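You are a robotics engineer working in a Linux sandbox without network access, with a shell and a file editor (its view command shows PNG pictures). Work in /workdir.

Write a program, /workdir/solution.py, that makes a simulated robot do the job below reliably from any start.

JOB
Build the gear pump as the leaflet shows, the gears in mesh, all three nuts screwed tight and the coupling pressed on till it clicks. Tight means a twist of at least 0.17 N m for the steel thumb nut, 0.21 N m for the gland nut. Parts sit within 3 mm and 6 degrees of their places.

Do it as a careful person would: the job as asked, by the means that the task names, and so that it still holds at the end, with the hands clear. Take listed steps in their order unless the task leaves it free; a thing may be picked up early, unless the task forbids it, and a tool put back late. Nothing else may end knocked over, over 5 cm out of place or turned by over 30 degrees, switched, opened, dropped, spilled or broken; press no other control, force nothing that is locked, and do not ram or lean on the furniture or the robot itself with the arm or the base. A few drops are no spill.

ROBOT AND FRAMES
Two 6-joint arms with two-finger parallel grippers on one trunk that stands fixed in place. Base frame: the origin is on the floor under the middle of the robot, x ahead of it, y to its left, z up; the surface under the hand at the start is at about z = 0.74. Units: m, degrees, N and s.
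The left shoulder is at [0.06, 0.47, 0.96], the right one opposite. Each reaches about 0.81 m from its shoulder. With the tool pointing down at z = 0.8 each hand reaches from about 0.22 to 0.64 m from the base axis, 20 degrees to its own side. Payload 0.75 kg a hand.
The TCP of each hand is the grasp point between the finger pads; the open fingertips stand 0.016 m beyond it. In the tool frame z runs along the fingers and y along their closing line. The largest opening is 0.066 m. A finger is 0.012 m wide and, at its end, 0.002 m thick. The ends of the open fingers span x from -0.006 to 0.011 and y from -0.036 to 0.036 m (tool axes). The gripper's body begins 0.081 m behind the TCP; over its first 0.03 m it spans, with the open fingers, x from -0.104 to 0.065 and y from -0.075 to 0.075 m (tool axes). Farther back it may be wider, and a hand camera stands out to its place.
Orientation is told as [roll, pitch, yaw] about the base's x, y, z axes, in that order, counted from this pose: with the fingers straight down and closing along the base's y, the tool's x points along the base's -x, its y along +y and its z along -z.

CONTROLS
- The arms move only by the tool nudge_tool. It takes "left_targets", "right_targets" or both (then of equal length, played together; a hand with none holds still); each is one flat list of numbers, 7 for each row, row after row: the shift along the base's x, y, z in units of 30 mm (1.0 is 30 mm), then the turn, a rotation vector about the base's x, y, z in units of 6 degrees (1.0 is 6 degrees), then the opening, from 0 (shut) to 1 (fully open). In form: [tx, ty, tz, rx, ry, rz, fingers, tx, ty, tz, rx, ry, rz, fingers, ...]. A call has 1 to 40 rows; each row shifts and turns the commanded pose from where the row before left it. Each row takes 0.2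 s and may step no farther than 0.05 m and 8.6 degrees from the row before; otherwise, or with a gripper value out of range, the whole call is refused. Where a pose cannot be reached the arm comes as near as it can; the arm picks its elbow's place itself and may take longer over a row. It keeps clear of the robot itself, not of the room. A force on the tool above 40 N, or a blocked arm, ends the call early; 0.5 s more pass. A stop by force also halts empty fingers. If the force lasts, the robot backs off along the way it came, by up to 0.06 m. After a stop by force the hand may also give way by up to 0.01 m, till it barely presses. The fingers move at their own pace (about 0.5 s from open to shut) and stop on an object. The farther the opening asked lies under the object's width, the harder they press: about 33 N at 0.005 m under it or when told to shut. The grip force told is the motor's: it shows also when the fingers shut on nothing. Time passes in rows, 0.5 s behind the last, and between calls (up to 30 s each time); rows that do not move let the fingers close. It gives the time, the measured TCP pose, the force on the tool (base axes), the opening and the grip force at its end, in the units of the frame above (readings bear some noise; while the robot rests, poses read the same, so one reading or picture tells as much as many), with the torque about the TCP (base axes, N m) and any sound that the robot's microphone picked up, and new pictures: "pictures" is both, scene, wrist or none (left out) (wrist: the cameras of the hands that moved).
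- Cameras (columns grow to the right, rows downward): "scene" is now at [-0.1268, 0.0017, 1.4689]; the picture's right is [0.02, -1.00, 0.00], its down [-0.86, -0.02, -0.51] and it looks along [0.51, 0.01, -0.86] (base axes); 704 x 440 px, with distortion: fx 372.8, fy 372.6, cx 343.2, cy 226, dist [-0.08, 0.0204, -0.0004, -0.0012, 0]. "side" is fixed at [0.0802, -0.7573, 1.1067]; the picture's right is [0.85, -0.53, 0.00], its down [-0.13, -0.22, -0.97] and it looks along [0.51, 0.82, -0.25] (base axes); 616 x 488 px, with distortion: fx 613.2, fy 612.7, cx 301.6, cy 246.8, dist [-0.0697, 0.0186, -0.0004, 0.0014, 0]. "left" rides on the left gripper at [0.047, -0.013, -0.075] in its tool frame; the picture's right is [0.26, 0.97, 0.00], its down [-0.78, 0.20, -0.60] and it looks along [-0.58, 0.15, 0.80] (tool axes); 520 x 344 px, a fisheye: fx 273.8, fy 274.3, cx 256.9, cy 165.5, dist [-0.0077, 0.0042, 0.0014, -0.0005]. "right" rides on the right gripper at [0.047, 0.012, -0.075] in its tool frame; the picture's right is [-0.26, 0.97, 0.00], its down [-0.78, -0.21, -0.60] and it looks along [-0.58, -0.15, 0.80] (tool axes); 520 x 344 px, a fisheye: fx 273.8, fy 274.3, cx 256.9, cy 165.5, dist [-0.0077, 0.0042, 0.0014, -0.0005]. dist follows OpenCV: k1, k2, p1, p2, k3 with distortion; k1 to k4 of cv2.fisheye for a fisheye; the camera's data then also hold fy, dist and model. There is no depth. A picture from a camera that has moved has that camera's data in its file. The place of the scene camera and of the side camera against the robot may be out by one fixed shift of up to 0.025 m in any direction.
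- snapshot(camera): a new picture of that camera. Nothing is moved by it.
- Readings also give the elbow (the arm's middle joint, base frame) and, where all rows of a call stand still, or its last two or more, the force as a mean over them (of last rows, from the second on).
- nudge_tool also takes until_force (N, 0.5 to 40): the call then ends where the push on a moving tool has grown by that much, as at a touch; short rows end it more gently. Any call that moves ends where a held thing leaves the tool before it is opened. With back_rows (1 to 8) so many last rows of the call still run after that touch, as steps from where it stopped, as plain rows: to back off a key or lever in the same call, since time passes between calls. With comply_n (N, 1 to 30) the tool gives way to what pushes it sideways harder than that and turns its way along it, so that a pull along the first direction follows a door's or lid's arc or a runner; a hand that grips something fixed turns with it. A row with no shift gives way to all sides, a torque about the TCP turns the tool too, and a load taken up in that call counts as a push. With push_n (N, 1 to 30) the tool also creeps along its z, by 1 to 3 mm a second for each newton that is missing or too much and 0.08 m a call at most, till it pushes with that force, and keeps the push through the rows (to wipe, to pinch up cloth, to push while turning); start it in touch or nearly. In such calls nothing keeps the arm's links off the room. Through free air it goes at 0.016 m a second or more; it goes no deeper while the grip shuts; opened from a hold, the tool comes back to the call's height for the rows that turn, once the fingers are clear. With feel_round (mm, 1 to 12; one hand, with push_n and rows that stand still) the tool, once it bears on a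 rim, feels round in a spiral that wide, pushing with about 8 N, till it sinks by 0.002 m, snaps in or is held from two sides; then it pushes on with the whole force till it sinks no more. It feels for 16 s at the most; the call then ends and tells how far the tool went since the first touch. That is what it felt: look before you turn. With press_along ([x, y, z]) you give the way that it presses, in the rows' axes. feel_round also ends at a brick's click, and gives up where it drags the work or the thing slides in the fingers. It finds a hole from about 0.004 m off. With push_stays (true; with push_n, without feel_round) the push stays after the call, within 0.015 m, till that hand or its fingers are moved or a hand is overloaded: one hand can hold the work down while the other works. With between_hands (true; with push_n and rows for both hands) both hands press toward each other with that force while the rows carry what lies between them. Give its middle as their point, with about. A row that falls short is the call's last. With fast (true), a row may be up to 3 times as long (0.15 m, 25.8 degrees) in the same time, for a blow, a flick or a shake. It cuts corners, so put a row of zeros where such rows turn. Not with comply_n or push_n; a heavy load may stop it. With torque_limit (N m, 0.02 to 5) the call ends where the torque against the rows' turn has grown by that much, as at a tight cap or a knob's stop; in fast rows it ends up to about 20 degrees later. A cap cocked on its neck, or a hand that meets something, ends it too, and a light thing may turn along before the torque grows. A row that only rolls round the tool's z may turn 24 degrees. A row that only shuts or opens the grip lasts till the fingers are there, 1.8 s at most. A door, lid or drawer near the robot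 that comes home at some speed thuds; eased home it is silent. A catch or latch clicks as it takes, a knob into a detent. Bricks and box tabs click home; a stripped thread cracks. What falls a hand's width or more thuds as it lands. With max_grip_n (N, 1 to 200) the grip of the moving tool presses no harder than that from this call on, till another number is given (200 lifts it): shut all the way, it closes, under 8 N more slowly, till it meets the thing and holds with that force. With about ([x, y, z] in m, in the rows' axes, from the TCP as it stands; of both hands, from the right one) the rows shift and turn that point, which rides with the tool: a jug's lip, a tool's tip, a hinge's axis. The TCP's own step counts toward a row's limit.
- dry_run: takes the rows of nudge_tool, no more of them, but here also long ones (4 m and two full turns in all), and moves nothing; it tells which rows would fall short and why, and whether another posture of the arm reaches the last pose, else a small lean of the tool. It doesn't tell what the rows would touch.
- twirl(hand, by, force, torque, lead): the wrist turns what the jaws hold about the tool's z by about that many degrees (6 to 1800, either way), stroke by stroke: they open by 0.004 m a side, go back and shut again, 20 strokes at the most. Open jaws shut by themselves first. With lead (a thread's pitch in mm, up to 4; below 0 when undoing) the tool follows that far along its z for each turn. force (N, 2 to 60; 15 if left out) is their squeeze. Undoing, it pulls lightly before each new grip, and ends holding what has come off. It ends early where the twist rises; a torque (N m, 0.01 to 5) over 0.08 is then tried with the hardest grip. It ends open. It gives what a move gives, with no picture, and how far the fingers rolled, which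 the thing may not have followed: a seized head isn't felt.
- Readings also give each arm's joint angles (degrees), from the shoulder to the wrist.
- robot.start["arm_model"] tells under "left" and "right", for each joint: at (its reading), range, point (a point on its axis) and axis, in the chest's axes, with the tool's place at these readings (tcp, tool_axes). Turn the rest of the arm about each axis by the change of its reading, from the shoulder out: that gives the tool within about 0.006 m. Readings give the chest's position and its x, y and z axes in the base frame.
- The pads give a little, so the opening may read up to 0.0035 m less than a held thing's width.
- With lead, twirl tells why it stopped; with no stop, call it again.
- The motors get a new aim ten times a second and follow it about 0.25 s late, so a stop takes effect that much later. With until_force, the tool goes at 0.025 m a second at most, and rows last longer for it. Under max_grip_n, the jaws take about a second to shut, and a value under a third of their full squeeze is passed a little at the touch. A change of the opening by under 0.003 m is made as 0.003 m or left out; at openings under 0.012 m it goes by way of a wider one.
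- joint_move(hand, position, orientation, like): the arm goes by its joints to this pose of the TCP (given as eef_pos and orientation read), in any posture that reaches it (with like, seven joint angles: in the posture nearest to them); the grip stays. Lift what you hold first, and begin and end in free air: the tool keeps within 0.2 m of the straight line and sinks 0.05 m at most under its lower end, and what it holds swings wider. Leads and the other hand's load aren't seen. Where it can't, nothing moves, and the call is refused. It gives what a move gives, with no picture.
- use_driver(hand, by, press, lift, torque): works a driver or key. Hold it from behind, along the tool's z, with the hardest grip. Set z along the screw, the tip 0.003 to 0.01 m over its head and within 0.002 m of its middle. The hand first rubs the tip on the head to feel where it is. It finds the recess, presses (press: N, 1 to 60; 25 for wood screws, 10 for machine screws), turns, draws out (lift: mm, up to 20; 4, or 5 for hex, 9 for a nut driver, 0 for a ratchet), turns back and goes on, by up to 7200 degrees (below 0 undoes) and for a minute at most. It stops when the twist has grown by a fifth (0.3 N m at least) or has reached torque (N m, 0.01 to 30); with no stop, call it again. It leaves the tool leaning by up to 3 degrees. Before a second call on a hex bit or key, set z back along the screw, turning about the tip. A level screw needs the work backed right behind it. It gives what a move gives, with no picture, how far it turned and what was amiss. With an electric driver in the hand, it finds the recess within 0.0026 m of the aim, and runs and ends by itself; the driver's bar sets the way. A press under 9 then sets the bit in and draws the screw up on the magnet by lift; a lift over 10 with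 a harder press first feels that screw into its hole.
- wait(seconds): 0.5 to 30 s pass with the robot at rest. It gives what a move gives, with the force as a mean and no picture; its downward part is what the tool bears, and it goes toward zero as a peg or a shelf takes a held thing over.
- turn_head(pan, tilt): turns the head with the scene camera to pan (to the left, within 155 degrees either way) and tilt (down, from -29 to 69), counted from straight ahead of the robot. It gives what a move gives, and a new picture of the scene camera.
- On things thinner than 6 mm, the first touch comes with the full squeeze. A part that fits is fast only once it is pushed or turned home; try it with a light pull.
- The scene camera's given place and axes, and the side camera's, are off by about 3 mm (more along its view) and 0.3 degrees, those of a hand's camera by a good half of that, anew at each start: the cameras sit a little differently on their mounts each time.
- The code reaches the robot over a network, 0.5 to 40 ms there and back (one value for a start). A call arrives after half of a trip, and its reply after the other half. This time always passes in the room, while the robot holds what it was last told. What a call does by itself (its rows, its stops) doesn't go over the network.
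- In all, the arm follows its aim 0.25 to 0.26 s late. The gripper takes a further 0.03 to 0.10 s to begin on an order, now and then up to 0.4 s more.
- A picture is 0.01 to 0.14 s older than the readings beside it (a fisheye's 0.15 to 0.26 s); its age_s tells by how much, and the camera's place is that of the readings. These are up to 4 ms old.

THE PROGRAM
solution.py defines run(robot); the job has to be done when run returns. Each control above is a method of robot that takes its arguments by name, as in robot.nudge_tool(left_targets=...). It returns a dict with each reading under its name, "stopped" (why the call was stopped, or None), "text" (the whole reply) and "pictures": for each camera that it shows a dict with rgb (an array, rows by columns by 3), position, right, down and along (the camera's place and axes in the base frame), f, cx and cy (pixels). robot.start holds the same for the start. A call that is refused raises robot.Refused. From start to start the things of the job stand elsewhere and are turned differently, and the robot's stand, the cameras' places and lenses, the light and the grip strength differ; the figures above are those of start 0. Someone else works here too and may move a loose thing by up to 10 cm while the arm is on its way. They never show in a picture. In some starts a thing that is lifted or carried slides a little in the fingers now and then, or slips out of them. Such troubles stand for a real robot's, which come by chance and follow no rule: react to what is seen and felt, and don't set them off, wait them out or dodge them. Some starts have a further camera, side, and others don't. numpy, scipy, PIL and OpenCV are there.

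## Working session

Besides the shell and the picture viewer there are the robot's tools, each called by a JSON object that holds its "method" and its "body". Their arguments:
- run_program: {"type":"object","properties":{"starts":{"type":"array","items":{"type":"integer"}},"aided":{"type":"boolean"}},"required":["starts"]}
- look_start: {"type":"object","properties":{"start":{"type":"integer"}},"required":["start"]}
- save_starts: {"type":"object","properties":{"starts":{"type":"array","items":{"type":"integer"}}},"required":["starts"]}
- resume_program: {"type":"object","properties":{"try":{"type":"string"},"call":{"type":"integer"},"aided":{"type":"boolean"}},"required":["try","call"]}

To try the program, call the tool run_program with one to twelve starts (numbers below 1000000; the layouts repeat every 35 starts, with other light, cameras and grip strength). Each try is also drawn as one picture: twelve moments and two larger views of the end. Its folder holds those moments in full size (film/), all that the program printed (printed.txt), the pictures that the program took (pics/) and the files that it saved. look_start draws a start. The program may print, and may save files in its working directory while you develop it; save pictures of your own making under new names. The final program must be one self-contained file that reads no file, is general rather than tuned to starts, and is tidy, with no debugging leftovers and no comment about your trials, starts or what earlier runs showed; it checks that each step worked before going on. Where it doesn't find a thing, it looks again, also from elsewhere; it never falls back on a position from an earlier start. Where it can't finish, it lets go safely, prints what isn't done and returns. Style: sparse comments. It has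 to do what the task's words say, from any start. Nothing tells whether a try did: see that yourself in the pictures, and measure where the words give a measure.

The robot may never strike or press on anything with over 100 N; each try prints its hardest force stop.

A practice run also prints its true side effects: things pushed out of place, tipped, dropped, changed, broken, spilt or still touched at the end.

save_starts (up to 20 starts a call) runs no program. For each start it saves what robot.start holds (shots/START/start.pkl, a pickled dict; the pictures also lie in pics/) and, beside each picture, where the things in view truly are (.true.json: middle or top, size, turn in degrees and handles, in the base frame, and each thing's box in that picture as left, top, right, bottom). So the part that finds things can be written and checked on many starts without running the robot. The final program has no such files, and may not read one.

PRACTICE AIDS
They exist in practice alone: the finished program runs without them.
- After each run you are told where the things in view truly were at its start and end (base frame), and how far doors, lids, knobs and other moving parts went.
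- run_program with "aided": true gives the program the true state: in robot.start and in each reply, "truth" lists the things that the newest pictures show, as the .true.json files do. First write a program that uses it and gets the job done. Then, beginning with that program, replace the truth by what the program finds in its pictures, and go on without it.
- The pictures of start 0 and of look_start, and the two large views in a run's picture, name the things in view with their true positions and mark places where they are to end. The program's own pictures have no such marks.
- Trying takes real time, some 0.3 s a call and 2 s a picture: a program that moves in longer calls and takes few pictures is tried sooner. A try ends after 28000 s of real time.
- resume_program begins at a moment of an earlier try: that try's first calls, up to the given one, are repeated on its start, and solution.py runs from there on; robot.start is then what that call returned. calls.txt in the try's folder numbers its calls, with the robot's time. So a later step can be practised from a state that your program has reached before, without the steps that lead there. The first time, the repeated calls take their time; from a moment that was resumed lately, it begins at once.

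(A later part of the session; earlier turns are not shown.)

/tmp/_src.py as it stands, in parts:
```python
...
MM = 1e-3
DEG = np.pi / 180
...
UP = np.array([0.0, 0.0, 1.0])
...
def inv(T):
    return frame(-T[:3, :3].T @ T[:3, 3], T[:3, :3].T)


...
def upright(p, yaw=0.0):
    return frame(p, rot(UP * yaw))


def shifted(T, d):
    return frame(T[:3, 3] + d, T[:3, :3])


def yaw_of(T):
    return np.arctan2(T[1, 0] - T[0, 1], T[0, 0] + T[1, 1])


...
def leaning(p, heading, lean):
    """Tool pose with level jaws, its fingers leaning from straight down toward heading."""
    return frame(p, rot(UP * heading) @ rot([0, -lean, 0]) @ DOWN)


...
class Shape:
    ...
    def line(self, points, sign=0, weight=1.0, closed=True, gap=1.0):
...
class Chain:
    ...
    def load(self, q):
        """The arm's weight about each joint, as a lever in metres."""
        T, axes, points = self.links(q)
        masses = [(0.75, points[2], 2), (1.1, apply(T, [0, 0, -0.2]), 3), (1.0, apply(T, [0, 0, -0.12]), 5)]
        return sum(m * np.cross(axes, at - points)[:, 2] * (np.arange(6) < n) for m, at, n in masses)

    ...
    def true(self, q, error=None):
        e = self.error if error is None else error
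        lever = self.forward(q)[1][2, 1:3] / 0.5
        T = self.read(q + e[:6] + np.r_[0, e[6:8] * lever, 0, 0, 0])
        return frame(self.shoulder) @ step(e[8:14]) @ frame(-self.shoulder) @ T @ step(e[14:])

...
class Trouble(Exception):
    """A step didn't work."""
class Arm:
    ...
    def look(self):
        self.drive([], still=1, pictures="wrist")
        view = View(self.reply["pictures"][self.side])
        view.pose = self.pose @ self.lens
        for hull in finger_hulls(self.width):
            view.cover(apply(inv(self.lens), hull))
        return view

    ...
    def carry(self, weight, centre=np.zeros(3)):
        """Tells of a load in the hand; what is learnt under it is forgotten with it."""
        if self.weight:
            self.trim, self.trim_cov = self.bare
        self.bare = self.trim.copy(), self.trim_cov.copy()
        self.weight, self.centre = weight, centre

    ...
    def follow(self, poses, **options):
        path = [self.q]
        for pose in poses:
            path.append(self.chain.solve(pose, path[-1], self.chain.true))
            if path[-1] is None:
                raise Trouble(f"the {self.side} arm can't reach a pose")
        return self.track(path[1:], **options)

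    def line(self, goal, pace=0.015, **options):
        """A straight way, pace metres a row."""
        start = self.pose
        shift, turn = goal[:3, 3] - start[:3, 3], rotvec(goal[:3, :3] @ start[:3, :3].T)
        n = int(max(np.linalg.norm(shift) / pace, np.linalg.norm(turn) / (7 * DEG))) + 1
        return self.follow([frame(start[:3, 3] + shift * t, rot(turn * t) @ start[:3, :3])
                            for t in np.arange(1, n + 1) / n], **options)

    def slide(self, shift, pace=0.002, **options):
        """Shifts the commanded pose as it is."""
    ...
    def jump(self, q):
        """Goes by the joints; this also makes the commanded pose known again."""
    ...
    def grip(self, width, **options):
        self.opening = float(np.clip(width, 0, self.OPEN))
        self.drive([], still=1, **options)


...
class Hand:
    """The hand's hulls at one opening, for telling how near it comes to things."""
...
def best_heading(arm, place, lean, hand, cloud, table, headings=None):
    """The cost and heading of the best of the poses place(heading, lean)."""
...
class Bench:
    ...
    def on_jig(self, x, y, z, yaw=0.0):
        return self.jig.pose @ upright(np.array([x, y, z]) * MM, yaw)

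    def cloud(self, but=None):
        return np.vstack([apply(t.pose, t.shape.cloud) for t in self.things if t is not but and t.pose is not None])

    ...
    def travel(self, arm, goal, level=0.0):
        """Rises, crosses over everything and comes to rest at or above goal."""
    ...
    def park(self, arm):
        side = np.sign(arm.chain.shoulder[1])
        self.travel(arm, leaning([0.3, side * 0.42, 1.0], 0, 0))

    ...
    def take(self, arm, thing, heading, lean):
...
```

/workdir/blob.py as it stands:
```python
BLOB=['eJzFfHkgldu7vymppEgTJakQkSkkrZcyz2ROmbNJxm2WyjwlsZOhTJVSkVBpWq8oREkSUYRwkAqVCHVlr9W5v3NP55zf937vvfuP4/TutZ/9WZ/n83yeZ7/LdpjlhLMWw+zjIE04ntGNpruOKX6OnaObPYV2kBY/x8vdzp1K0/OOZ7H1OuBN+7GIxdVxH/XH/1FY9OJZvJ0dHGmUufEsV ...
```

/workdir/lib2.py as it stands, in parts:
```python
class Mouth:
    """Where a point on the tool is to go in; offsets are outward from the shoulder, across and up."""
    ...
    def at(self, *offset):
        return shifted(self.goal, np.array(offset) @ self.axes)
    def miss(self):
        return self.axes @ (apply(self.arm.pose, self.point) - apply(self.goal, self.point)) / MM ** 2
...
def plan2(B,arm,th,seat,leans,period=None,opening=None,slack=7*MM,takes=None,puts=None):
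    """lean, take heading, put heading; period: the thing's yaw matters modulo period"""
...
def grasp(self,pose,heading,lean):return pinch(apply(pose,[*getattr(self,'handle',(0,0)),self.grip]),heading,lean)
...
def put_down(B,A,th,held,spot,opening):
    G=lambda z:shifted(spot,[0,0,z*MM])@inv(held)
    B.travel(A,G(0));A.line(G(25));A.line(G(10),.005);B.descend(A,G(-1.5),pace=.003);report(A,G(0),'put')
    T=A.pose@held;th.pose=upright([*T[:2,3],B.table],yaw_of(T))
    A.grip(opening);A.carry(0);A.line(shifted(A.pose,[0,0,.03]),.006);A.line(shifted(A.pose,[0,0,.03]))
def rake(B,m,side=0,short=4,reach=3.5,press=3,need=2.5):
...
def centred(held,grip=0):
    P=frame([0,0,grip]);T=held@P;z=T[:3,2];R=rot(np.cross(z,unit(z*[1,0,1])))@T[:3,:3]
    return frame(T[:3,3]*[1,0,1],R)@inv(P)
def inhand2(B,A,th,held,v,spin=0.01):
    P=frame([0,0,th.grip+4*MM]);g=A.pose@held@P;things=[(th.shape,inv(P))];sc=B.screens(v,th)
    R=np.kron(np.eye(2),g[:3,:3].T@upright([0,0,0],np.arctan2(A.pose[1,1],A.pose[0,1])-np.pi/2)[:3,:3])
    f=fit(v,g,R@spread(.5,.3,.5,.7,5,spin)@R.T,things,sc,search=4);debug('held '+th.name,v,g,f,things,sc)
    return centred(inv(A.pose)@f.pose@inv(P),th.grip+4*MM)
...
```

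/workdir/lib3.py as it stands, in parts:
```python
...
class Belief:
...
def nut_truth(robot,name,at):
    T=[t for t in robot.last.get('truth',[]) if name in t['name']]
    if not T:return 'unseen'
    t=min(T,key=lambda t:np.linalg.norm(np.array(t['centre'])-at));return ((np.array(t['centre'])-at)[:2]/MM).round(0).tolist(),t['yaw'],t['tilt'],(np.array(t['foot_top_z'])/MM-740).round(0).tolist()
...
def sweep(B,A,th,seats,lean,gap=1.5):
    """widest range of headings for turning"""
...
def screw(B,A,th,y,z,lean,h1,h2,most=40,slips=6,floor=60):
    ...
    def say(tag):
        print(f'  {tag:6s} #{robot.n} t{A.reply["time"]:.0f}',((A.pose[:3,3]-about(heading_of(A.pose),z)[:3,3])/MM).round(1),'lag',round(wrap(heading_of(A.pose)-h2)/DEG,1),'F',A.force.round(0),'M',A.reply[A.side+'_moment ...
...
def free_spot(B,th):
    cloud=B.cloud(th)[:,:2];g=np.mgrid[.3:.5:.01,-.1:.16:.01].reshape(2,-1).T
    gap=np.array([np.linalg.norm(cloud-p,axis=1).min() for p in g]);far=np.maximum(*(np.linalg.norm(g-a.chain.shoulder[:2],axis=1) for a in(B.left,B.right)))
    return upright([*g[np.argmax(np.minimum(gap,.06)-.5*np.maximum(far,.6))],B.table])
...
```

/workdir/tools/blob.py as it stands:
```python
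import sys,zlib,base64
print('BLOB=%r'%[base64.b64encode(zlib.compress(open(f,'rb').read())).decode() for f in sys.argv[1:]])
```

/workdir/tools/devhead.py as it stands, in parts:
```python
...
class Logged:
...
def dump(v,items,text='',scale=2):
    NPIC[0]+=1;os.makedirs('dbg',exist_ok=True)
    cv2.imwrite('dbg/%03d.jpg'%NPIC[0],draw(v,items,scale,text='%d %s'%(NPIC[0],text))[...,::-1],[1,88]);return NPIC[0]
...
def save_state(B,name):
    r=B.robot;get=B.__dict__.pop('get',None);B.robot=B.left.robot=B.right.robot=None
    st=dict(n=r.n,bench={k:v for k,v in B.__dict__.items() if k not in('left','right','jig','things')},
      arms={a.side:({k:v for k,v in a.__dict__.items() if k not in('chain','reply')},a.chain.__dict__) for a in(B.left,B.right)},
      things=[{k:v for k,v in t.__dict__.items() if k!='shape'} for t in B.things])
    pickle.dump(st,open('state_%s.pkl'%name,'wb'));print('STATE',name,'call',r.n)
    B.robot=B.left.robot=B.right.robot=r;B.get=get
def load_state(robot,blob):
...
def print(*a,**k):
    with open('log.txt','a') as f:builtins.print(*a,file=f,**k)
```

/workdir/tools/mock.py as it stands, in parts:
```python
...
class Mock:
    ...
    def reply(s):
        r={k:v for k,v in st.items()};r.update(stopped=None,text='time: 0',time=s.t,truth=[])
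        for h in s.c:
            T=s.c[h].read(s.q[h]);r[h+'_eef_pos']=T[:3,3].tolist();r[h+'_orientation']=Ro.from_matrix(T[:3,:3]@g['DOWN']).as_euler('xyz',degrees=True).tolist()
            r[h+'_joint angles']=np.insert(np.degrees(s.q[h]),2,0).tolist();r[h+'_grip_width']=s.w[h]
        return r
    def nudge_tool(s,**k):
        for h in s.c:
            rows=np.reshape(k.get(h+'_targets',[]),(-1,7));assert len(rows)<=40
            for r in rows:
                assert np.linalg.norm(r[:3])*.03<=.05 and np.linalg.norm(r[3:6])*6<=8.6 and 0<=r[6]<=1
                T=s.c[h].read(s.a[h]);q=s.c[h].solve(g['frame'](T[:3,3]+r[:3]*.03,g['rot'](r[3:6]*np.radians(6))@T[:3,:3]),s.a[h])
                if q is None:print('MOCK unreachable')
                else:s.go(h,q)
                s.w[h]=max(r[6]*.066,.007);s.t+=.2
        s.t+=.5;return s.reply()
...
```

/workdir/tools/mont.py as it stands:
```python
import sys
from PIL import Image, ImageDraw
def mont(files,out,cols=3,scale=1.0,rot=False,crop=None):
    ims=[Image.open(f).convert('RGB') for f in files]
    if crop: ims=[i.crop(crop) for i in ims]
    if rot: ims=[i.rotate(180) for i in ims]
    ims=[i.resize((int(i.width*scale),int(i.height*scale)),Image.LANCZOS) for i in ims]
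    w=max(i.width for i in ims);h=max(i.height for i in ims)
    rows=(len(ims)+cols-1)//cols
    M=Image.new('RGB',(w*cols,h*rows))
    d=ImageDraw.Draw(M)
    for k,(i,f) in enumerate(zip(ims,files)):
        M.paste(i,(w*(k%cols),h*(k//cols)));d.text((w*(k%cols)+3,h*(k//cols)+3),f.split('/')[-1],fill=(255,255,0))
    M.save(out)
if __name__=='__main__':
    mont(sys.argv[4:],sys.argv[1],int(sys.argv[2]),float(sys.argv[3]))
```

```bash
cd /workdir; cat runs/041_start0/log.txt | cut -c1-200
```

```text
sync [-0.03 -0.11 -1.25 -0.03  0.21 -0.06] [-3.9  2.8 -9.3]
2dec [ 0.07 -0.   -1.6  -0.14  0.55  0.12] [ -3.8   3.7 -10. ]
2dec [-0.06 -0.5  -0.9  -0.04  0.34 -0.08] [ -2.7   1.3 -10.6]
2dec [-0.25 -0.68 -0.46  0.09  0.09 -0.35] [-2.9 -0.6 -9.8]
sync [-0.01 -0.32 -0.82  0.07 -0.25 -0.05] [-3.3  2.8 -9.2]
3dec [-0.12 -0.47 -0.41 -0.13 -0.27 -0.07] [-3.   0.5 -8.1]
3dec [-0.07  0.05 -1.28 -0.16  0.06  0.01] [-4.8  2.6 -8.2]
3dec [-0.07 -0.65 -0.36 -0.15 -0.14  0.01] [-2.2  0.5 -9.3]
3dec [-0.02 -0.67 -0.5  -0.23  0.03  0.15] [ -2.1   0.8 -10.1]
3dec [-0.3  -0.53 -0.8  -0.02  0.16 -0.24] [ -4.3  -0.4 -10.5]
sync [ 0.03 -0.2  -1.2  -0.14  0.38  0.14] [-3.1  2.6 -9.5]
rot2dec [-0.08 -1.75 -0.17 -0.05 -0.33  0.24] [ -2.2   0.6 -19.3]
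rot2dec [-0.05 -1.75 -0.41 -0.02  0.06 -0.17] [ -1.9   0.8 -20.4]
rot2dec [-0.   -1.66 -0.18 -0.06 -0.04  0.23] [ -1.    0.6 -18. ]
sync [-0.12 -0.19 -1.16  0.14  0.18 -0.18] [-4.   2.2 -9.5]
big [-0.28 -0.61 -0.67  0.07  0.15 -0.08] [ -3.6  -0.4 -10.5]
big [-0.17  0.62 -2.47  0.05  0.67  0.02] [-7.7  4.4 -9.5]
big [-0.14 -0.54 -1.09 -0.02  0.47  0.06] [ -3.5   1.1 -12. ]
big [-0.09 -0.3  -1.24 -0.03  0.34  0.14] [ -4.    2.1 -10.8]
big [-0.25 -0.06 -1.67  0.06  0.56 -0.06] [ -5.8   1.8 -11.1]
sync [ 0.02 -0.33 -0.95 -0.25  0.04  0.22] [-3.4  2.3 -9.7]
tiny [ 0.18 -0.53 -0.6  -0.27 -0.24  0.54] [-1.8  3.  -9.8]
tiny [ 0.15 -0.6  -0.58 -0.26 -0.22  0.47] [ -1.9   2.7 -10.3]
tiny [-0.08 -0.69 -0.22 -0.13 -0.42  0.13] [-2.5  0.6 -9.2]
sync [-0.05 -0.28 -0.98  0.14  0.07 -0.18] [-3.2  2.5 -9.4]
mixed [-0.06 -1.83 -0.47  0.26 -0.1  -0.43] [ -2.    1.8 -21.7]
mixed [-0.1  -2.   -0.16  0.37 -0.22 -0.44] [ -1.4   1.  -21.6]
mixed [-0.1  -2.02 -0.09  0.27 -0.34 -0.45] [ -1.6   0.9 -21.5]
mixed [-0.06 -2.15  0.03  0.25 -0.35 -0.28] [ -1.    0.9 -22.1]
mixed [-0.29 -1.88 -0.24  0.37 -0.47 -0.44] [ -3.5   0.3 -21.4]
sync [ 0.01 -0.26 -1.07 -0.13  0.26  0.13] [-3.1  2.3 -9.5]
torque [ 0.11 -1.13 -1.18 -0.44 -0.04  0.43] [ -4.2   3.5 -19.3]
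torque [ 0.1  -1.33 -0.81 -0.52  0.16  0.55] [ -2.7   1.9 -18.6]
torque [ 0.02 -1.17 -1.35 -0.65  0.23  0.43] [ -5.1   2.5 -20.6]
torque [-0.17 -1.44 -0.82 -0.18 -0.35  0.11] [ -5.2   1.5 -20.7]
torque [ 0.15 -1.38 -1.18 -0.84  0.24  0.65] [ -4.    2.6 -21.5]
```

```bash
cd /workdir; python3 -c "
import json
d=json.load(open('shots/0/pics/000_scene.true.json'));print(d.keys())
for k in d:
    if k!='things':print(k,d[k])
for t in d['things']:
    if any(s in t['name'] for s in('seal','gland','coupling','leaflet')):print(t)
"; ls runs/005_start0 runs/005_start0/pics | head -60; ls runs/040_start0
```

```text
dict_keys(['time_s', 'things'])
time_s 0.0
{'name': 'shaft seal', 'centre': [0.473, 0.183, 0.747], 'size': [0.015, 0.014, 0.014], 'yaw': -88.0, 'tilt': 0, 'foot_top_z': [0.74, 0.754], 'box': [275, 168, 282, 176]}
{'name': 'gland nut', 'centre': [0.362, -0.218, 0.75], 'size': [0.03, 0.03, 0.02], 'yaw': -69.0, 'tilt': 0, 'foot_top_z': [0.74, 0.76], 'box': [436, 204, 451, 219]}
{'name': 'shaft coupling', 'centre': [0.389, 0.285, 0.752], 'size': [0.025, 0.025, 0.024], 'yaw': -64.0, 'tilt': 0, 'foot_top_z': [0.74, 0.764], 'box': [225, 190, 237, 205]}
runs/005_start0:
calls.txt
film
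film.png
log.pkl
pics
printed.txt
solution.py

runs/005_start0/pics:
000_left.json
000_left.png
000_right.json
000_right.png
000_scene.json
000_scene.png
000_side.json
000_side.png
116_left.json
116_left.png
117_left.json
117_left.png
118_left.json
118_left.png
119_left.json
119_left.png
121_left.json
121_left.png
122_left.json
122_left.png
123_left.json
123_left.png
125_left.json
125_left.png
126_left.json
126_left.png
127_left.json
127_left.png
129_left.json
129_left.png
130_left.json
130_left.png
133_left.json
133_left.png
134_left.json
134_left.png
135_left.json
135_left.png
136_left.json
136_left.png
138_left.json
138_left.png
140_left.json
140_left.png
141_left.json
141_left.png
144_left.json
144_left.png
145_left.json
145_left.png
calls.txt
dbg
drive.pkl
film
film.png
log.txt
pics
printed.txt
solution.py
state_gland_on.pkl
state_nuts.pkl
state_relayed.pkl
views.pkl
```

View /workdir/start0/pics/000_side.png

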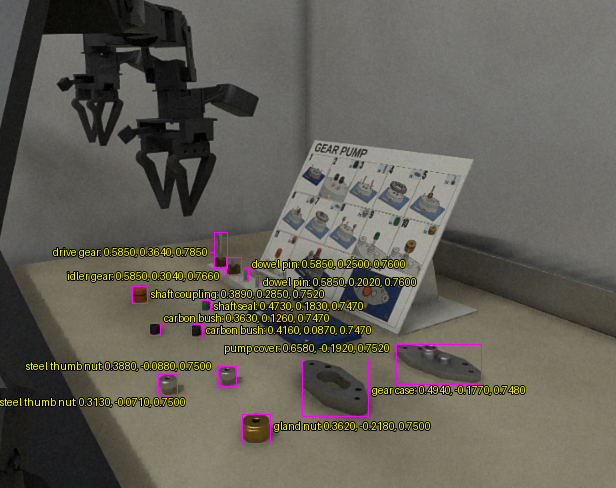

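```bash
cd /workdir; ls runs/00[1-6]_start*/pics/*.png | wc -l; ls runs; ls pics | head; python3 tools/mont.py /tmp/m.png 8 0.35 $(ls runs/005_start0/pics/*.png | tail -n +5 | head -56)
```

```text
93
003_start4
004_start0
005_start0
006_start0
007_start0
007_start1
007_start2
007_start3
008_start1
009_start0
009_start1
010_start0
010_start1
011_start0
011_start1
011_start2
012_start1
013_start1
014_start1
014_start2
015_start0
015_start1
016_start0
016_start1
017_start0
017_start1
017_start2
018_start2
019_start0
019_start2
020_start0
020_start2
021_start2
022_start2
023_start0
023_start2
023_start3
024_start0
025_start0
026_start0
027_start0
028_start0
029_start0
030_start0
031_start0
032_start2
033_start0
034_start0
035_start0
036_start0
037_start0
038_start0
039_start0
040_start0
041_start0
l.png
m.png
```

View /tmp/m.png

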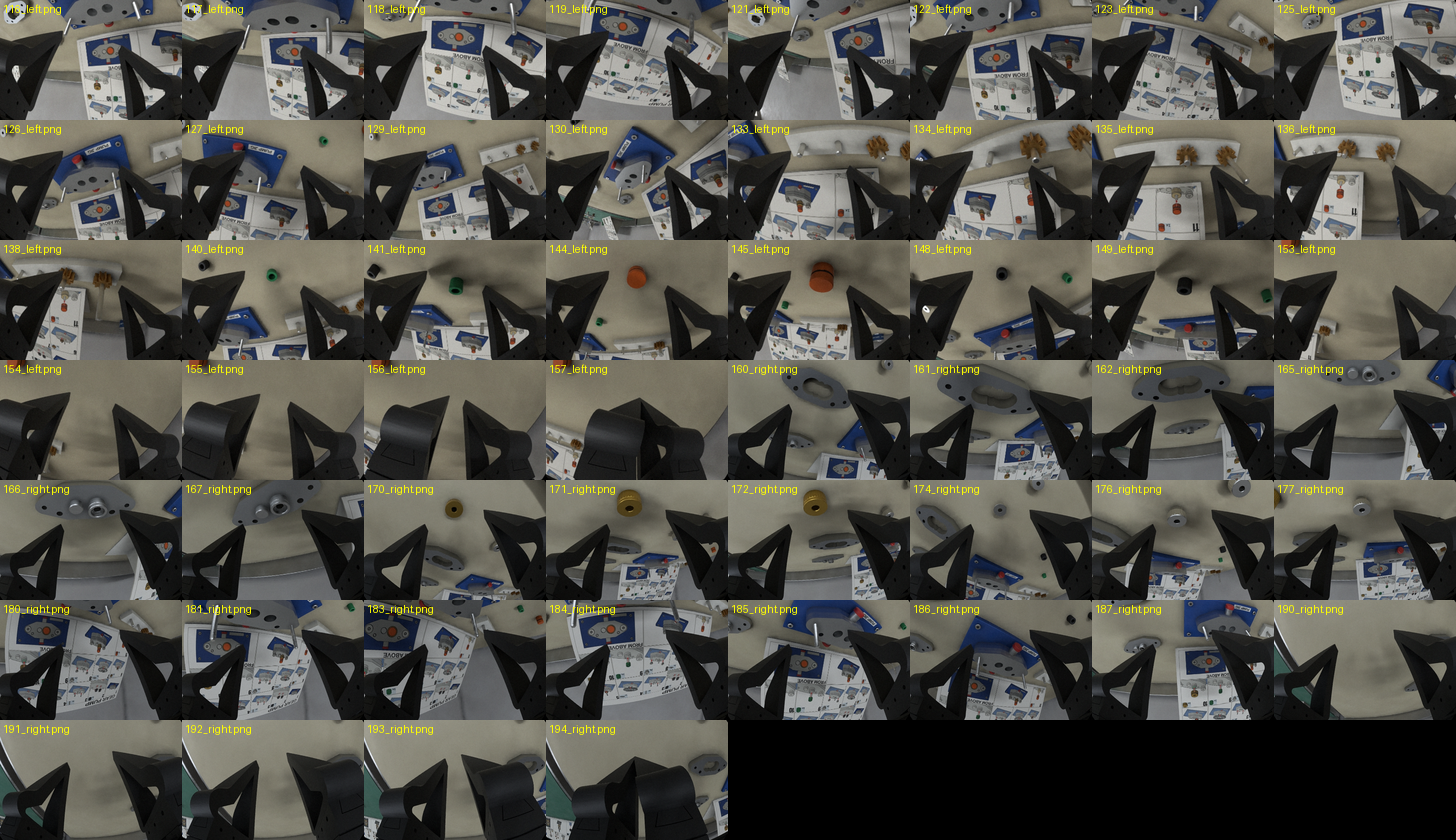

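```bash
cd /workdir; python3 - <<'E'
import cv2,numpy as np
ims=[]
for n,(x0,y0,x1,y1) in (('118',(250,50,450,220)),('134',(100,130,400,344)),('135',(170,180,400,344))):
    im=cv2.imread(f'runs/005_start0/pics/{n}_left.png')[y0:y1,x0:x1][::-1,::-1]
    s=640/im.shape[0];im=cv2.resize(im,None,fx=s,fy=s,interpolation=cv2.INTER_CUBIC)[:640]
    ims.append((255*(im/im.max())**.8).astype(np.uint8))
cv2.imwrite('/tmp/m.png',cv2.resize(np.hstack(ims),None,fx=.7,fy=.7,interpolation=cv2.INTER_AREA))
E
```

```text
(no output)
```

View /tmp/m.png

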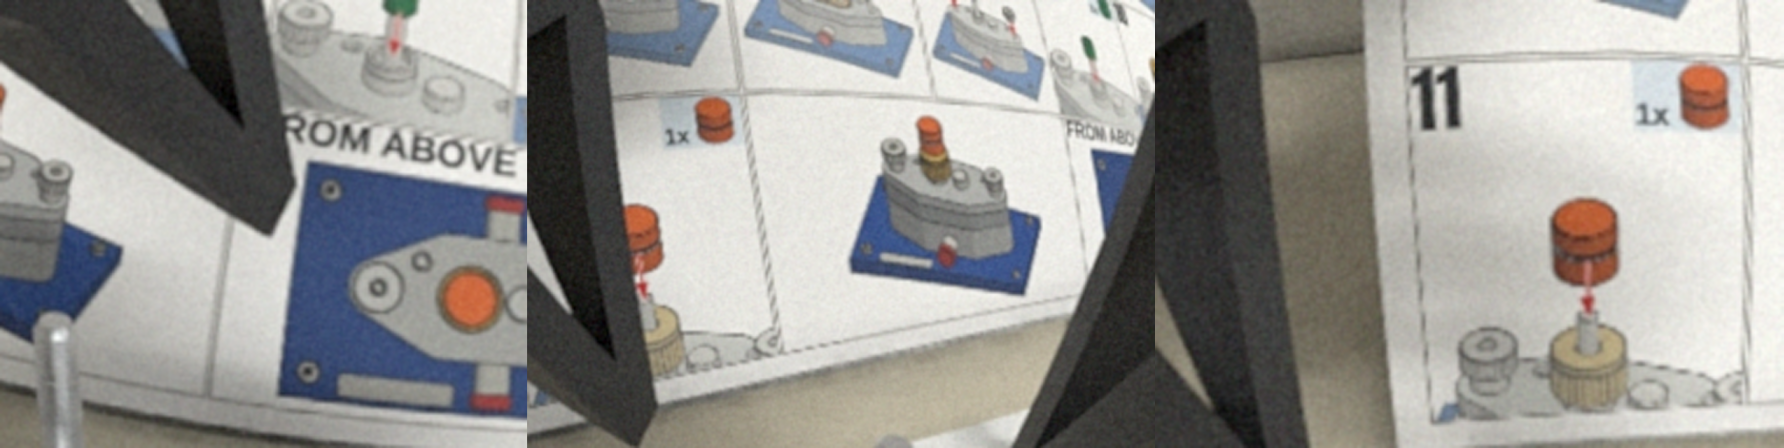

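```bash
cd /workdir; python3 tools/blob.py runs/040_start0/state_nuts.pkl > blob.py; cat > exp28.py <<'E'
def grab(B,A,th,heading,lean,weight):
    for k in range(3):
        held=centred(B.take(A,th,heading,lean),th.grip);A.carry(weight,held[:3,3])
        A.line(shifted(A.pose,[0,0,.02]),.004);A.line(shifted(A.pose,[0,0,.03]),.015)
        if A.width>th.width-.003:th.pose=None;return inhand2(B,A,th,held,A.look())
        print('lost');A.carry(0)
    raise Trouble('no grip')
def run(robot):
    robot=Logged(robot);B=load_state(robot,BLOB);L,R=B.left,B.right;QUIET[0]=0
    L.carry(0);L.jump(L.q);R.jump(R.q)
    th=B.get('gland')[0];th.grip=9*MM;S=free_spot(B,th);c,(lean,h1,h2)=plan2(B,R,th,S,(30,35,40))
    held=grab(B,R,th,h1,lean,.8);S=upright(S[:3,3],yaw_of(leaning([0,0,0],h2,lean)@held));put_down(B,R,th,held,S,th.width+.012);B.park(R);save_state(B,'relayed')
    A=L;lean=40*DEG
    h1,h2=sweep(B,A,th,[B.on_jig(0,12.5,z) for z in(74,82)],lean);print('range',h1/DEG,h2/DEG)
    c,h=best_heading(A,lambda h,a:th.grasp(th.pose,h,a),lean,Hand(th.width+.016),B.cloud(th),B.table);held=grab(B,A,th,h,lean,.8)
    S=B.on_jig(0,12.5,97,yaw_of(leaning([0,0,0],-40*DEG,lean)@held))
    mouth=lambda:Mouth(A,S@inv(held),held[:3,3])
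    B.travel(A,mouth().at(-3,0,45),B.table+.18);A.jump(A.q);A.line(mouth().at(-2.5,0,28),.008);v=A.look();held=inhand2(B,A,th,held,v);m=mouth()
    for d in(18,10,5,0,-4):
        A.line(m.at(-1,0,d),.003,free=d>6);m.say('down%d'%d)
    dump(A.look(),[]);print(nut_truth(robot,'gland',S[:3,3]))
    for k in range(4):
        if m.miss()[2]<-3:break
        A.slide(np.array([1.5,-.5*m.miss()[1],-.4])@m.axes,.0004);m.say('rake')
    for d in(-10,-16,-21):
        w=m.miss();A.line(m.at(*w[:2]*.5,d),.002,free=False);dump(A.look(),[]);m.say('down%d'%d);print(nut_truth(robot,'gland',S[:3,3]))
        if m.miss()[2]>d+4:break
    save_state(B,'gland_on')
    z=97+m.miss()[2]
    if z>86:return
    screw(B,A,th,12.5,z,lean,h1,h2,most=44,slips=6,floor=70);A.carry(0);save_state(B,'gland')
    th=B.get('coupling')[0];th.grip=9*MM
    c,h=best_heading(A,lambda h,a:th.grasp(th.pose,h,a),lean,Hand(th.width+.016),B.cloud(th),B.table);held=grab(B,A,th,h,lean,.2)
    S=B.on_jig(0,12.5,112,yaw_of(leaning([0,0,0],-40*DEG,lean)@held))
    B.travel(A,mouth().at(-3,0,45),B.table+.18);A.jump(A.q);A.line(mouth().at(-3,0,22),.008);A.line(mouth().at(-3,0,10),.004);held=inhand2(B,A,th,held,A.look())
    save_state(B,'coupling_over')
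    m=mouth();ok=rake(B,m,short=2.5,reach=2.5,need=1.5);dump(A.look(),[]);m.say('in');print(nut_truth(robot,'coupling',S[:3,3]))
    if not ok:return
    for F in(0,3,6,9,12,16,20,24):
        A.weight=-F;w=m.miss();r=A.follow([m.at(0,0,w[2]-k) for k in(1,2,3)],free=False,pictures='wrist');m.say('F%d'%F);print(A.force,A.width,nut_truth(robot,'coupling',S[:3,3]))
        if r or 'click' in A.reply['text']:break
    A.weight=0;A.follow([m.at(0,0,m.miss()[2])],free=False);A.grip(th.width+.012);A.line(shifted(A.pose,UP*.03),.008);dump(A.look(),[]);print(nut_truth(robot,'coupling',S[:3,3]));B.park(A)
E
./mk.sh blob.py lib1.py lib2.py lib3.py exp28.py && sed -i 's/s.w\[h\]=max(r\[6\]\*.066,.007)/s.w[h]=max(r[6]*.066,float(os.environ.get("W",.007)))/' tools/mock.py && W=0.029 python3 tools/mock.py 0 && tail -5 /tmp/mock/log.txt
```

```text
   F20    #1003 [ -26.3   -0.1 -174. ] [ 3.5  4.3 -0. ] -0.0
[-0.4 -0.2 -0.3] 0.029 unseen
   F24    #1004 [ -37.5   -0.  -238.1] [ 4.4  5.4 -0. ] -0.0
[-0.4 -0.2 -0.3] 0.029 unseen
unseen
```

{"method": "resume_program", "body": {"try": "040_start0", "call": 732, "aided": true}}

```text
start 0: the program ran to its end; ended at 1596 s after 215 calls; force stops 0; side effects: none; picture: runs/042_start0/film.png
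truly, at the start (base frame, m): dowel pin middle [0.585, 0.25, 0.76], turned -90.0 degrees; dowel pin middle [0.585, 0.202, 0.76], turned -90.0 degrees; carbon bush middle [0.416, 0.087, 0.747], turned -119.0 degrees; carbon bush middle [0.363, 0.126, 0.747], turned -54.0 degrees; gear case middle [0.494, -0.177, 0.748], turned -93.0 degrees; drive gear middle [0.585, 0.364, 0.785], turned -79.0 degrees; idler gear middle [0.585, 0.304, 0.766], turned -79.0 degrees; pump cover middle [0.658, -0.192, 0.752], turned -77.0 degrees; shaft seal middle [0.473, 0.183, 0.747], turned -88.0 degrees; steel thumb nut middle [0.388, -0.088, 0.75], turned -84.0 degrees; steel thumb nut middle [0.313, -0.071, 0.75], turned -68.0 degrees; gland nut middle [0.362, -0.218, 0.75], turned -69.0 degrees; shaft coupling middle [0.389, 0.285, 0.752], turned -64.0 degrees
truly, at the end (base frame, m): dowel pin middle [0.589, 0.066, 0.787], turned -57.0 degrees; gear case middle [0.575, 0.031, 0.79], turned -90.0 degrees; pump cover middle [0.576, 0.031, 0.81], turned -90.0 degrees; steel thumb nut middle [0.575, 0.084, 0.818], turned -14.0 degrees; steel thumb nut middle [0.575, -0.024, 0.818], turned -39.0 degrees; gland nut middle [0.576, 0.043, 0.825], turned -108.0 degrees; shaft coupling middle [0.576, 0.043, 0.851], turned -4.0 degrees
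```

```bash
cd /workdir; cat runs/042_start0/log.txt | cut -c1-210
```

```text
   fit gland nut [ 0.11 -1.35 -1.29 -0.    0.02  0.4 ] 0.81 112 pic 1
   fit gland nut [ 0.58 -0.54 -0.55 -0.05  0.04  0.05] 0.74 120 pic 2
   fit gland nut [ 0.28  0.31  0.06 -0.    0.    0.03] 0.75 129 pic 3
  shut     #744 t1244 [-1.48 -0.72 -0.82] [-0.15  0.01  0.18] F [-2. -3.  3.] w 29.0 32.8
   fit held gland nut [ 0.07 -0.3  -0.1  -0.13 -0.34 -0.  ] 0.84 108 pic 4
  put      #752 t1256 [-0.12  1.58 -1.49] [ 0.12  0.07 -0.07] F [-2. -5.  4.] w 29.0 32.9
STATE relayed call 757
range 0.3172093053762824 -79.68279069462372
   fit gland nut [ 0.44  1.59 -1.17  0.01  0.04 -0.01] 0.71 97 pic 5
   fit gland nut [-0.06  0.11  0.05 -0.03  0.    0.02] 0.69 110 pic 6
   fit gland nut [ 0.06 -0.17  0.36 -0.02 -0.05  0.04] 0.66 107 pic 7
  shut     #766 t1280 [ 0.01 -1.77  2.75] [-0.59 -0.08 -0.07] F [-1.  2.  3.] w 28.7 33.5
   fit held gland nut [ 0.58 -0.25 -0.28 -0.19 -0.31 -0.  ] 0.73 95 pic 8
   fit held gland nut [-0.43  0.16 -0.54  1.39  1.84  0.  ] 0.29 37 pic 9
   down18 #775 [-1.1 -1.9 18.6] [ 0.1  0.1 -0. ] -1.0
   down10 #776 [-1.6 -1.8 11.7] [ 0.  -0.2 -0.2] 3.0
   down5  #777 [-0.4  0.2  5.5] [ 0.1 -0.  -0.2] 1.0
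   down0  #778 [-0.5  1.2  1.1] [-0.2 -0.1  0.3] 4.0
   down-4 #779 [ 0.7  0.1 -2.4] [-0.4 -0.5 -0.1] 3.0
([0.0, 1.0], -86.0, 2, [88.0, 109.0])
   down-10 #782 [ 0.4  0.3 -9. ] [-0.1 -0.1 -0.1] 2.0
([0.0, 1.0], -86.0, 1, [83.0, 104.0])
   down-16 #784 [  0.4   0.8 -12.6] [-0.3 -0.1  0.2] 6.0
([1.0, 1.0], -86.0, 0, [79.0, 99.0])
   down-21 #786 [  0.9   0.9 -12.8] [-0.2 -0.3  0.1] 11.0
([1.0, 1.0], -85.0, 0, [79.0, 99.0])
STATE gland_on call 786
  turn   #787 t1307 [0.6 0.2 3.5] lag -0.0 F [-15.   9.   4.] M [0.09, -0.3, 0.09] 27.8 30.5 ([1.0, 1.0], -125.0, 0, [79.0, 99.0])
   fit gland nut [ 0.32  1.31  0.58 -0.14  0.12  0.  ] 0.23 33 pic 14
     seen [ 0.    0.   84.23  0.    0.    0.  ]
  turn   #792 t1316 [0.4 0.6 0.8] lag -0.3 F [-12.   6.  -1.] M [0.08, -0.36, 0.05] 28.4 33.3 ([1.0, 1.0], 146.0, 0, [79.0, 99.0])
  turn   #796 t1324 [0.6 1.4 1.3] lag -0.1 F [-15.  10.   3.] M [0.12, -0.26, 0.03] 29.0 33.1 ([1.0, 1.0], 65.0, 0, [79.0, 99.0])
  turn   #800 t1333 [0.6 1.  0.8] lag -0.4 F [-13.   8.   2.] M [0.13, -0.36, 0.04] 29.0 32.8 ([1.0, 1.0], -18.0, 0, [78.0, 98.0])
  turn   #804 t1342 [0.7 0.8 1. ] lag -0.3 F [-18.  11.   4.] M [0.13, -0.3, 0.05] 28.4 33.4 ([1.0, 1.0], -95.0, 0, [78.0, 98.0])
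   fit gland nut [ 0.19  1.4  -0.29 -0.06  0.01 -0.  ] 0.25 35 pic 15
     seen [ 0.    0.   83.34  0.    0.    0.  ]
  turn   #809 t1351 [0.7 0.5 0.9] lag -0.4 F [-7.  4.  3.] M [0.18, -0.1, 0.03] 29.0 33.2 ([1.0, 1.0], -177.0, 0, [78.0, 98.0])
  turn   #813 t1360 [0.4 1.  0.8] lag -0.4 F [-16.   8.   2.] M [-0.01, -0.39, 0.11] 29.0 32.9 ([1.0, 1.0], 101.0, 0, [77.0, 97.0])
  turn   #817 t1369 [0.7 0.2 1.8] lag -0.2 F [-18.  11.   5.] M [0.08, -0.34, 0.17] 28.1 33.4 ([1.0, 1.0], 24.0, 0, [77.0, 97.0])
  turn   #821 t1377 [0.5 1.3 0.3] lag -0.2 F [-21.  14.   5.] M [0.15, -0.22, 0.02] 28.7 33.1 ([1.0, 1.0], -55.0, 0, [77.0, 97.0])
   fit gland nut [ 0.4   1.35 -0.64 -0.07 -0.02  0.  ] 0.27 40 pic 16
     seen [ 0.    0.   82.45  0.    0.    0.  ]
  turn   #826 t1386 [ 0.8 -1.4 -0.1] lag -0.0 F [-14.   7.   0.] M [0.03, -0.29, 0.12] 28.4 33.4 ([1.0, 1.0], -126.0, 0, [76.0, 96.0])
  turn   #830 t1394 [ 0.6 -0.4  0.1] lag 0.2 F [-12.   7.  -0.] M [0.09, -0.34, 0.1] 28.4 33.3 ([1.0, 1.0], 146.0, 0, [76.0, 96.0])
  turn   #834 t1402 [ 0.7 -1.   1.2] lag -0.1 F [-11.   4.   0.] M [0.05, -0.38, 0.08] 28.7 33.4 ([1.0, 1.0], 63.0, 0, [76.0, 96.0])
  turn   #838 t1411 [ 0.4  0.5 -0.3] lag -0.3 F [-15.   8.   3.] M [0.08, -0.33, 0.06] 29.0 32.7 ([1.0, 1.0], -20.0, 0, [75.0, 95.0])
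   fit gland nut [ 0.14  1.86 -1.1  -0.11 -0.1   0.  ] 0.32 47 pic 17
     seen [ 0.    0.   81.56  0.    0.    0.  ]
  turn   #843 t1420 [ 0.8 -0.2 -0.1] lag 0.8 F [-14.   8.   2.] M [0.14, -0.32, 0.27] 28.4 33.0 ([1.0, 1.0], -94.0, 0, [75.0, 95.0])
   fit gland nut [ 0.18  1.92 -1.16 -0.01 -0.11 -0.  ] 0.29 41 pic 18
     seen [ 0.    0.   81.34  0.    0.    0.  ]
  turn   #848 t1429 [ 0.8 -0.8  2.9] lag 0.3 F [-16.   8.   3.] M [0.0, -0.2, 0.18] 28.7 32.6 ([1.0, 1.0], -107.0, 0, [75.0, 95.0])
   fit gland nut [ 0.15  1.92 -1.04  0.04 -0.08  0.  ] 0.29 43 pic 19
     seen [ 0.    0.   81.34  0.    0.    0.  ]
  turn   #853 t1438 [ 1.3 -3.7  7.8] lag 0.4 F [-12.   7.   6.] M [0.1, -0.13, 0.12] 7.0 33.2 ([1.0, 1.0], -107.0, 0, [75.0, 95.0])
   fit gland nut [ 0.14  1.75 -0.13 -0.01  0.01  0.  ] 0.28 41 pic 20
     seen [ 0.    0.   81.34  0.    0.    0.  ]
  turn   #858 t1447 [ 1.2 -3.9  7.1] lag 0.7 F [-13.   8.   5.] M [-0.03, -0.13, 0.09] 7.0 33.5 ([1.0, 1.0], -107.0, 0, [75.0, 95.0])
   fit gland nut [ 0.07  1.83 -0.87 -0.02 -0.01  0.  ] 0.3 42 pic 21
     seen [ 0.    0.   81.34  0.    0.    0.  ]
  turn   #863 t1456 [ 1.1 -3.9  6.2] lag 0.4 F [-14.   8.   5.] M [0.03, -0.22, 0.17] 7.0 32.8 ([1.0, 1.0], -108.0, 0, [75.0, 95.0])
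   fit gland nut [ 0.38  1.6  -0.19 -0.04 -0.03 -0.  ] 0.25 37 pic 22
     seen [ 0.    0.   81.34  0.    0.    0.  ]
  turn   #868 t1466 [ 1.  -4.3  7.5] lag 0.4 F [-12.   7.   5.] M [0.04, -0.17, 0.14] 7.0 33.2 ([1.0, 1.0], -108.0, 0, [75.0, 95.0])
   fit gland nut [ 0.45  1.8  -0.02 -0.01 -0.06 -0.  ] 0.26 39 pic 23
     seen [ 0.    0.   81.34  0.    0.    0.  ]
  turn   #873 t1475 [ 1.1 -3.5  7.4] lag 0.6 F [-13.   7.   4.] M [0.08, -0.17, 0.06] 7.0 32.6 ([1.0, 1.0], -108.0, 0, [75.0, 95.0])
   fit gland nut [ 0.07  1.89 -0.88 -0.14 -0.02 -0.  ] 0.28 38 pic 24
     seen [ 0.    0.   81.34  0.    0.    0.  ]
  turn   #878 t1484 [ 0.7 -3.1  7. ] lag 0.5 F [-12.   7.   4.] M [0.06, -0.14, 0.11] 7.0 33.4 ([1.0, 1.0], -108.0, 0, [75.0, 95.0])
   fit gland nut [ 0.55  1.09 -0.41 -0.04 -0.05 -0.  ] 0.2 30 pic 25
     seen [ 0.    0.   81.34  0.    0.    0.  ]
  turn   #883 t1494 [ 1.1 -4.9  7.9] lag 0.4 F [-11.   6.   4.] M [0.02, -0.23, 0.11] 7.0 33.3 ([1.0, 1.0], -108.0, 0, [75.0, 95.0])
   fit gland nut [ 0.27  1.21 -0.19 -0.03 -0.07 -0.  ] 0.22 33 pic 26
     seen [ 0.    0.   81.34  0.    0.    0.  ]
  turn   #888 t1504 [ 0.6 -2.4  8.3] lag 0.4 F [-11.   6.   3.] M [-0.01, -0.17, 0.1] 7.0 33.0 ([1.0, 1.0], -108.0, 0, [75.0, 95.0])
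   fit gland nut [ 0.14  2.08  0.2  -0.09 -0.13 -0.  ] 0.26 39 pic 27
     seen [ 0.    0.   81.34  0.    0.    0.  ]
  turn   #893 t1513 [ 1.  -2.6  7.9] lag 0.6 F [-14.   7.   5.] M [0.1, -0.13, 0.08] 7.0 33.0 ([1.0, 1.0], -108.0, 0, [75.0, 95.0])
   fit gland nut [ 0.67  1.27 -0.62 -0.07  0.01 -0.  ] 0.22 32 pic 28
     seen [ 0.    0.   81.34  0.    0.    0.  ]
  turn   #898 t1523 [ 1.3 -2.   9.1] lag 0.8 F [-15.   9.   8.] M [0.04, -0.08, 0.08] 6.7 33.1 ([1.0, 1.0], -108.0, 0, [75.0, 95.0])
   fit gland nut [ 0.3   1.83 -0.86 -0.01 -0.04  0.  ] 0.3 45 pic 29
     seen [ 0.    0.   81.34  0.    0.    0.  ]
  turn   #903 t1531 [ 0.8 -3.2  8.2] lag 0.4 F [-12.   6.   6.] M [0.02, -0.21, 0.06] 6.7 32.7 ([1.0, 1.0], -108.0, 0, [75.0, 95.0])
   fit gland nut [ 0.33  1.21 -0.13 -0.05  0.03  0.  ] 0.21 31 pic 30
     seen [ 0.    0.   81.34  0.    0.    0.  ]
  turn   #908 t1541 [ 0.8 -2.6  7.8] lag 0.9 F [-12.   7.   5.] M [0.05, -0.14, 0.1] 6.7 33.3 ([1.0, 1.0], -108.0, 0, [75.0, 95.0])
   fit gland nut [ 0.32  1.88 -0.95 -0.08 -0.   -0.  ] 0.27 37 pic 31
     seen [ 0.    0.   81.34  0.    0.    0.  ]
STATE gland call 911
   fit shaft coupling [ 0.34 -0.3  -0.17  0.07 -0.01  0.17] 0.79 109 pic 32
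   fit shaft coupling [ 0.06  0.46  0.18  0.11 -0.06  0.02] 0.79 129 pic 33
   fit shaft coupling [ 0.09  0.09  0.06  0.05 -0.04 -0.13] 0.81 133 pic 34
  shut     #920 t1557 [ 2.57 -1.68 -0.83] [ 0.16 -0.38  0.24] F [1. 0. 1.] w 23.8 32.6
   fit held shaft coupling [ 0.22 -0.19 -0.03  0.3  -0.53 -0.  ] 0.9 100 pic 35
   fit held shaft coupling [ 0.25  0.09 -0.12  0.66 -0.32 -0.  ] 0.75 85 pic 36
STATE coupling_over call 929
   near   #930 [-3.  -0.6  3.7] [ 0.2 -0.1 -0.2] 4.0
   land   #931 [-1.8 -0.8 -0.2] [-0.5 -0.2  0.1] 5.0
   rake   #932 [-1.2 -0.7 -0.2] [-0.5 -0.3  0. ] 6.0
   rake   #933 [ 1.   0.8 -2.9] [-0.4 -0.2  0.1] 4.0
   in     #934 [ 1.   0.7 -2.9] [-0.4 -0.2  0.1] 4.0
([0.0, 1.0], -3.0, 2, [109.0, 134.0])
   F0     #935 [ 1.5  0.5 -3.6] [-0.2 -0.3  0.2] 5.0
[-2.9  3.   4.9] 0.0238 ([1.0, 1.0], -3.0, 1, [108.0, 133.0])
   F3     #936 [ 0.7  0.8 -5.9] [-0.1 -0.4 -0.2] 8.0
[-0.3  0.7  7.7] 0.0238 ([0.0, 1.0], -3.0, 1, [106.0, 131.0])
   F6     #937 [ 1.   0.5 -7.4] [-0.4 -0.4 -0.2] 10.0
[-3.1  2.5  9.5] 0.0238 ([0.0, 1.0], -3.0, 2, [105.0, 130.0])
   F9     #938 [ 0.8  0.6 -7.8] [-0.1 -0.3 -0.1] 13.0
[-4.2  3.4 12.7] 0.0238 ([0.0, 1.0], -3.0, 1, [104.0, 129.0])
   F12    #939 [ 1.2  0.8 -8.6] [-0.2 -0.3 -0. ] 16.0
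[-4.5  3.4 15.8] 0.0238 ([0.0, 1.0], -3.0, 2, [104.0, 128.0])
   # 940 nudge_tool None | heard: snap
   F16    #940 [  2.1   0.7 -13.8] [-0.2 -0.2 -0. ] 23.0
[ 3.7 -2.8 23.3] 0.0238 ([1.0, 1.0], -3.0, 1, [99.0, 123.0])
   F20    #941 [  2.5   0.7 -14.3] [-0.3 -0.5 -0. ] 29.0
[-4.5  4.2 28.7] 0.0238 ([1.0, 1.0], -4.0, 0, [99.0, 123.0])
   F24    #942 [  2.2   0.8 -15.3] [-0.3 -0.3  0.1] 33.0
[-7.   4.8 33.2] 0.0238 ([1.0, 1.0], -4.0, 1, [99.0, 123.0])
([1.0, 1.0], -4.0, 2, [99.0, 124.0])
```

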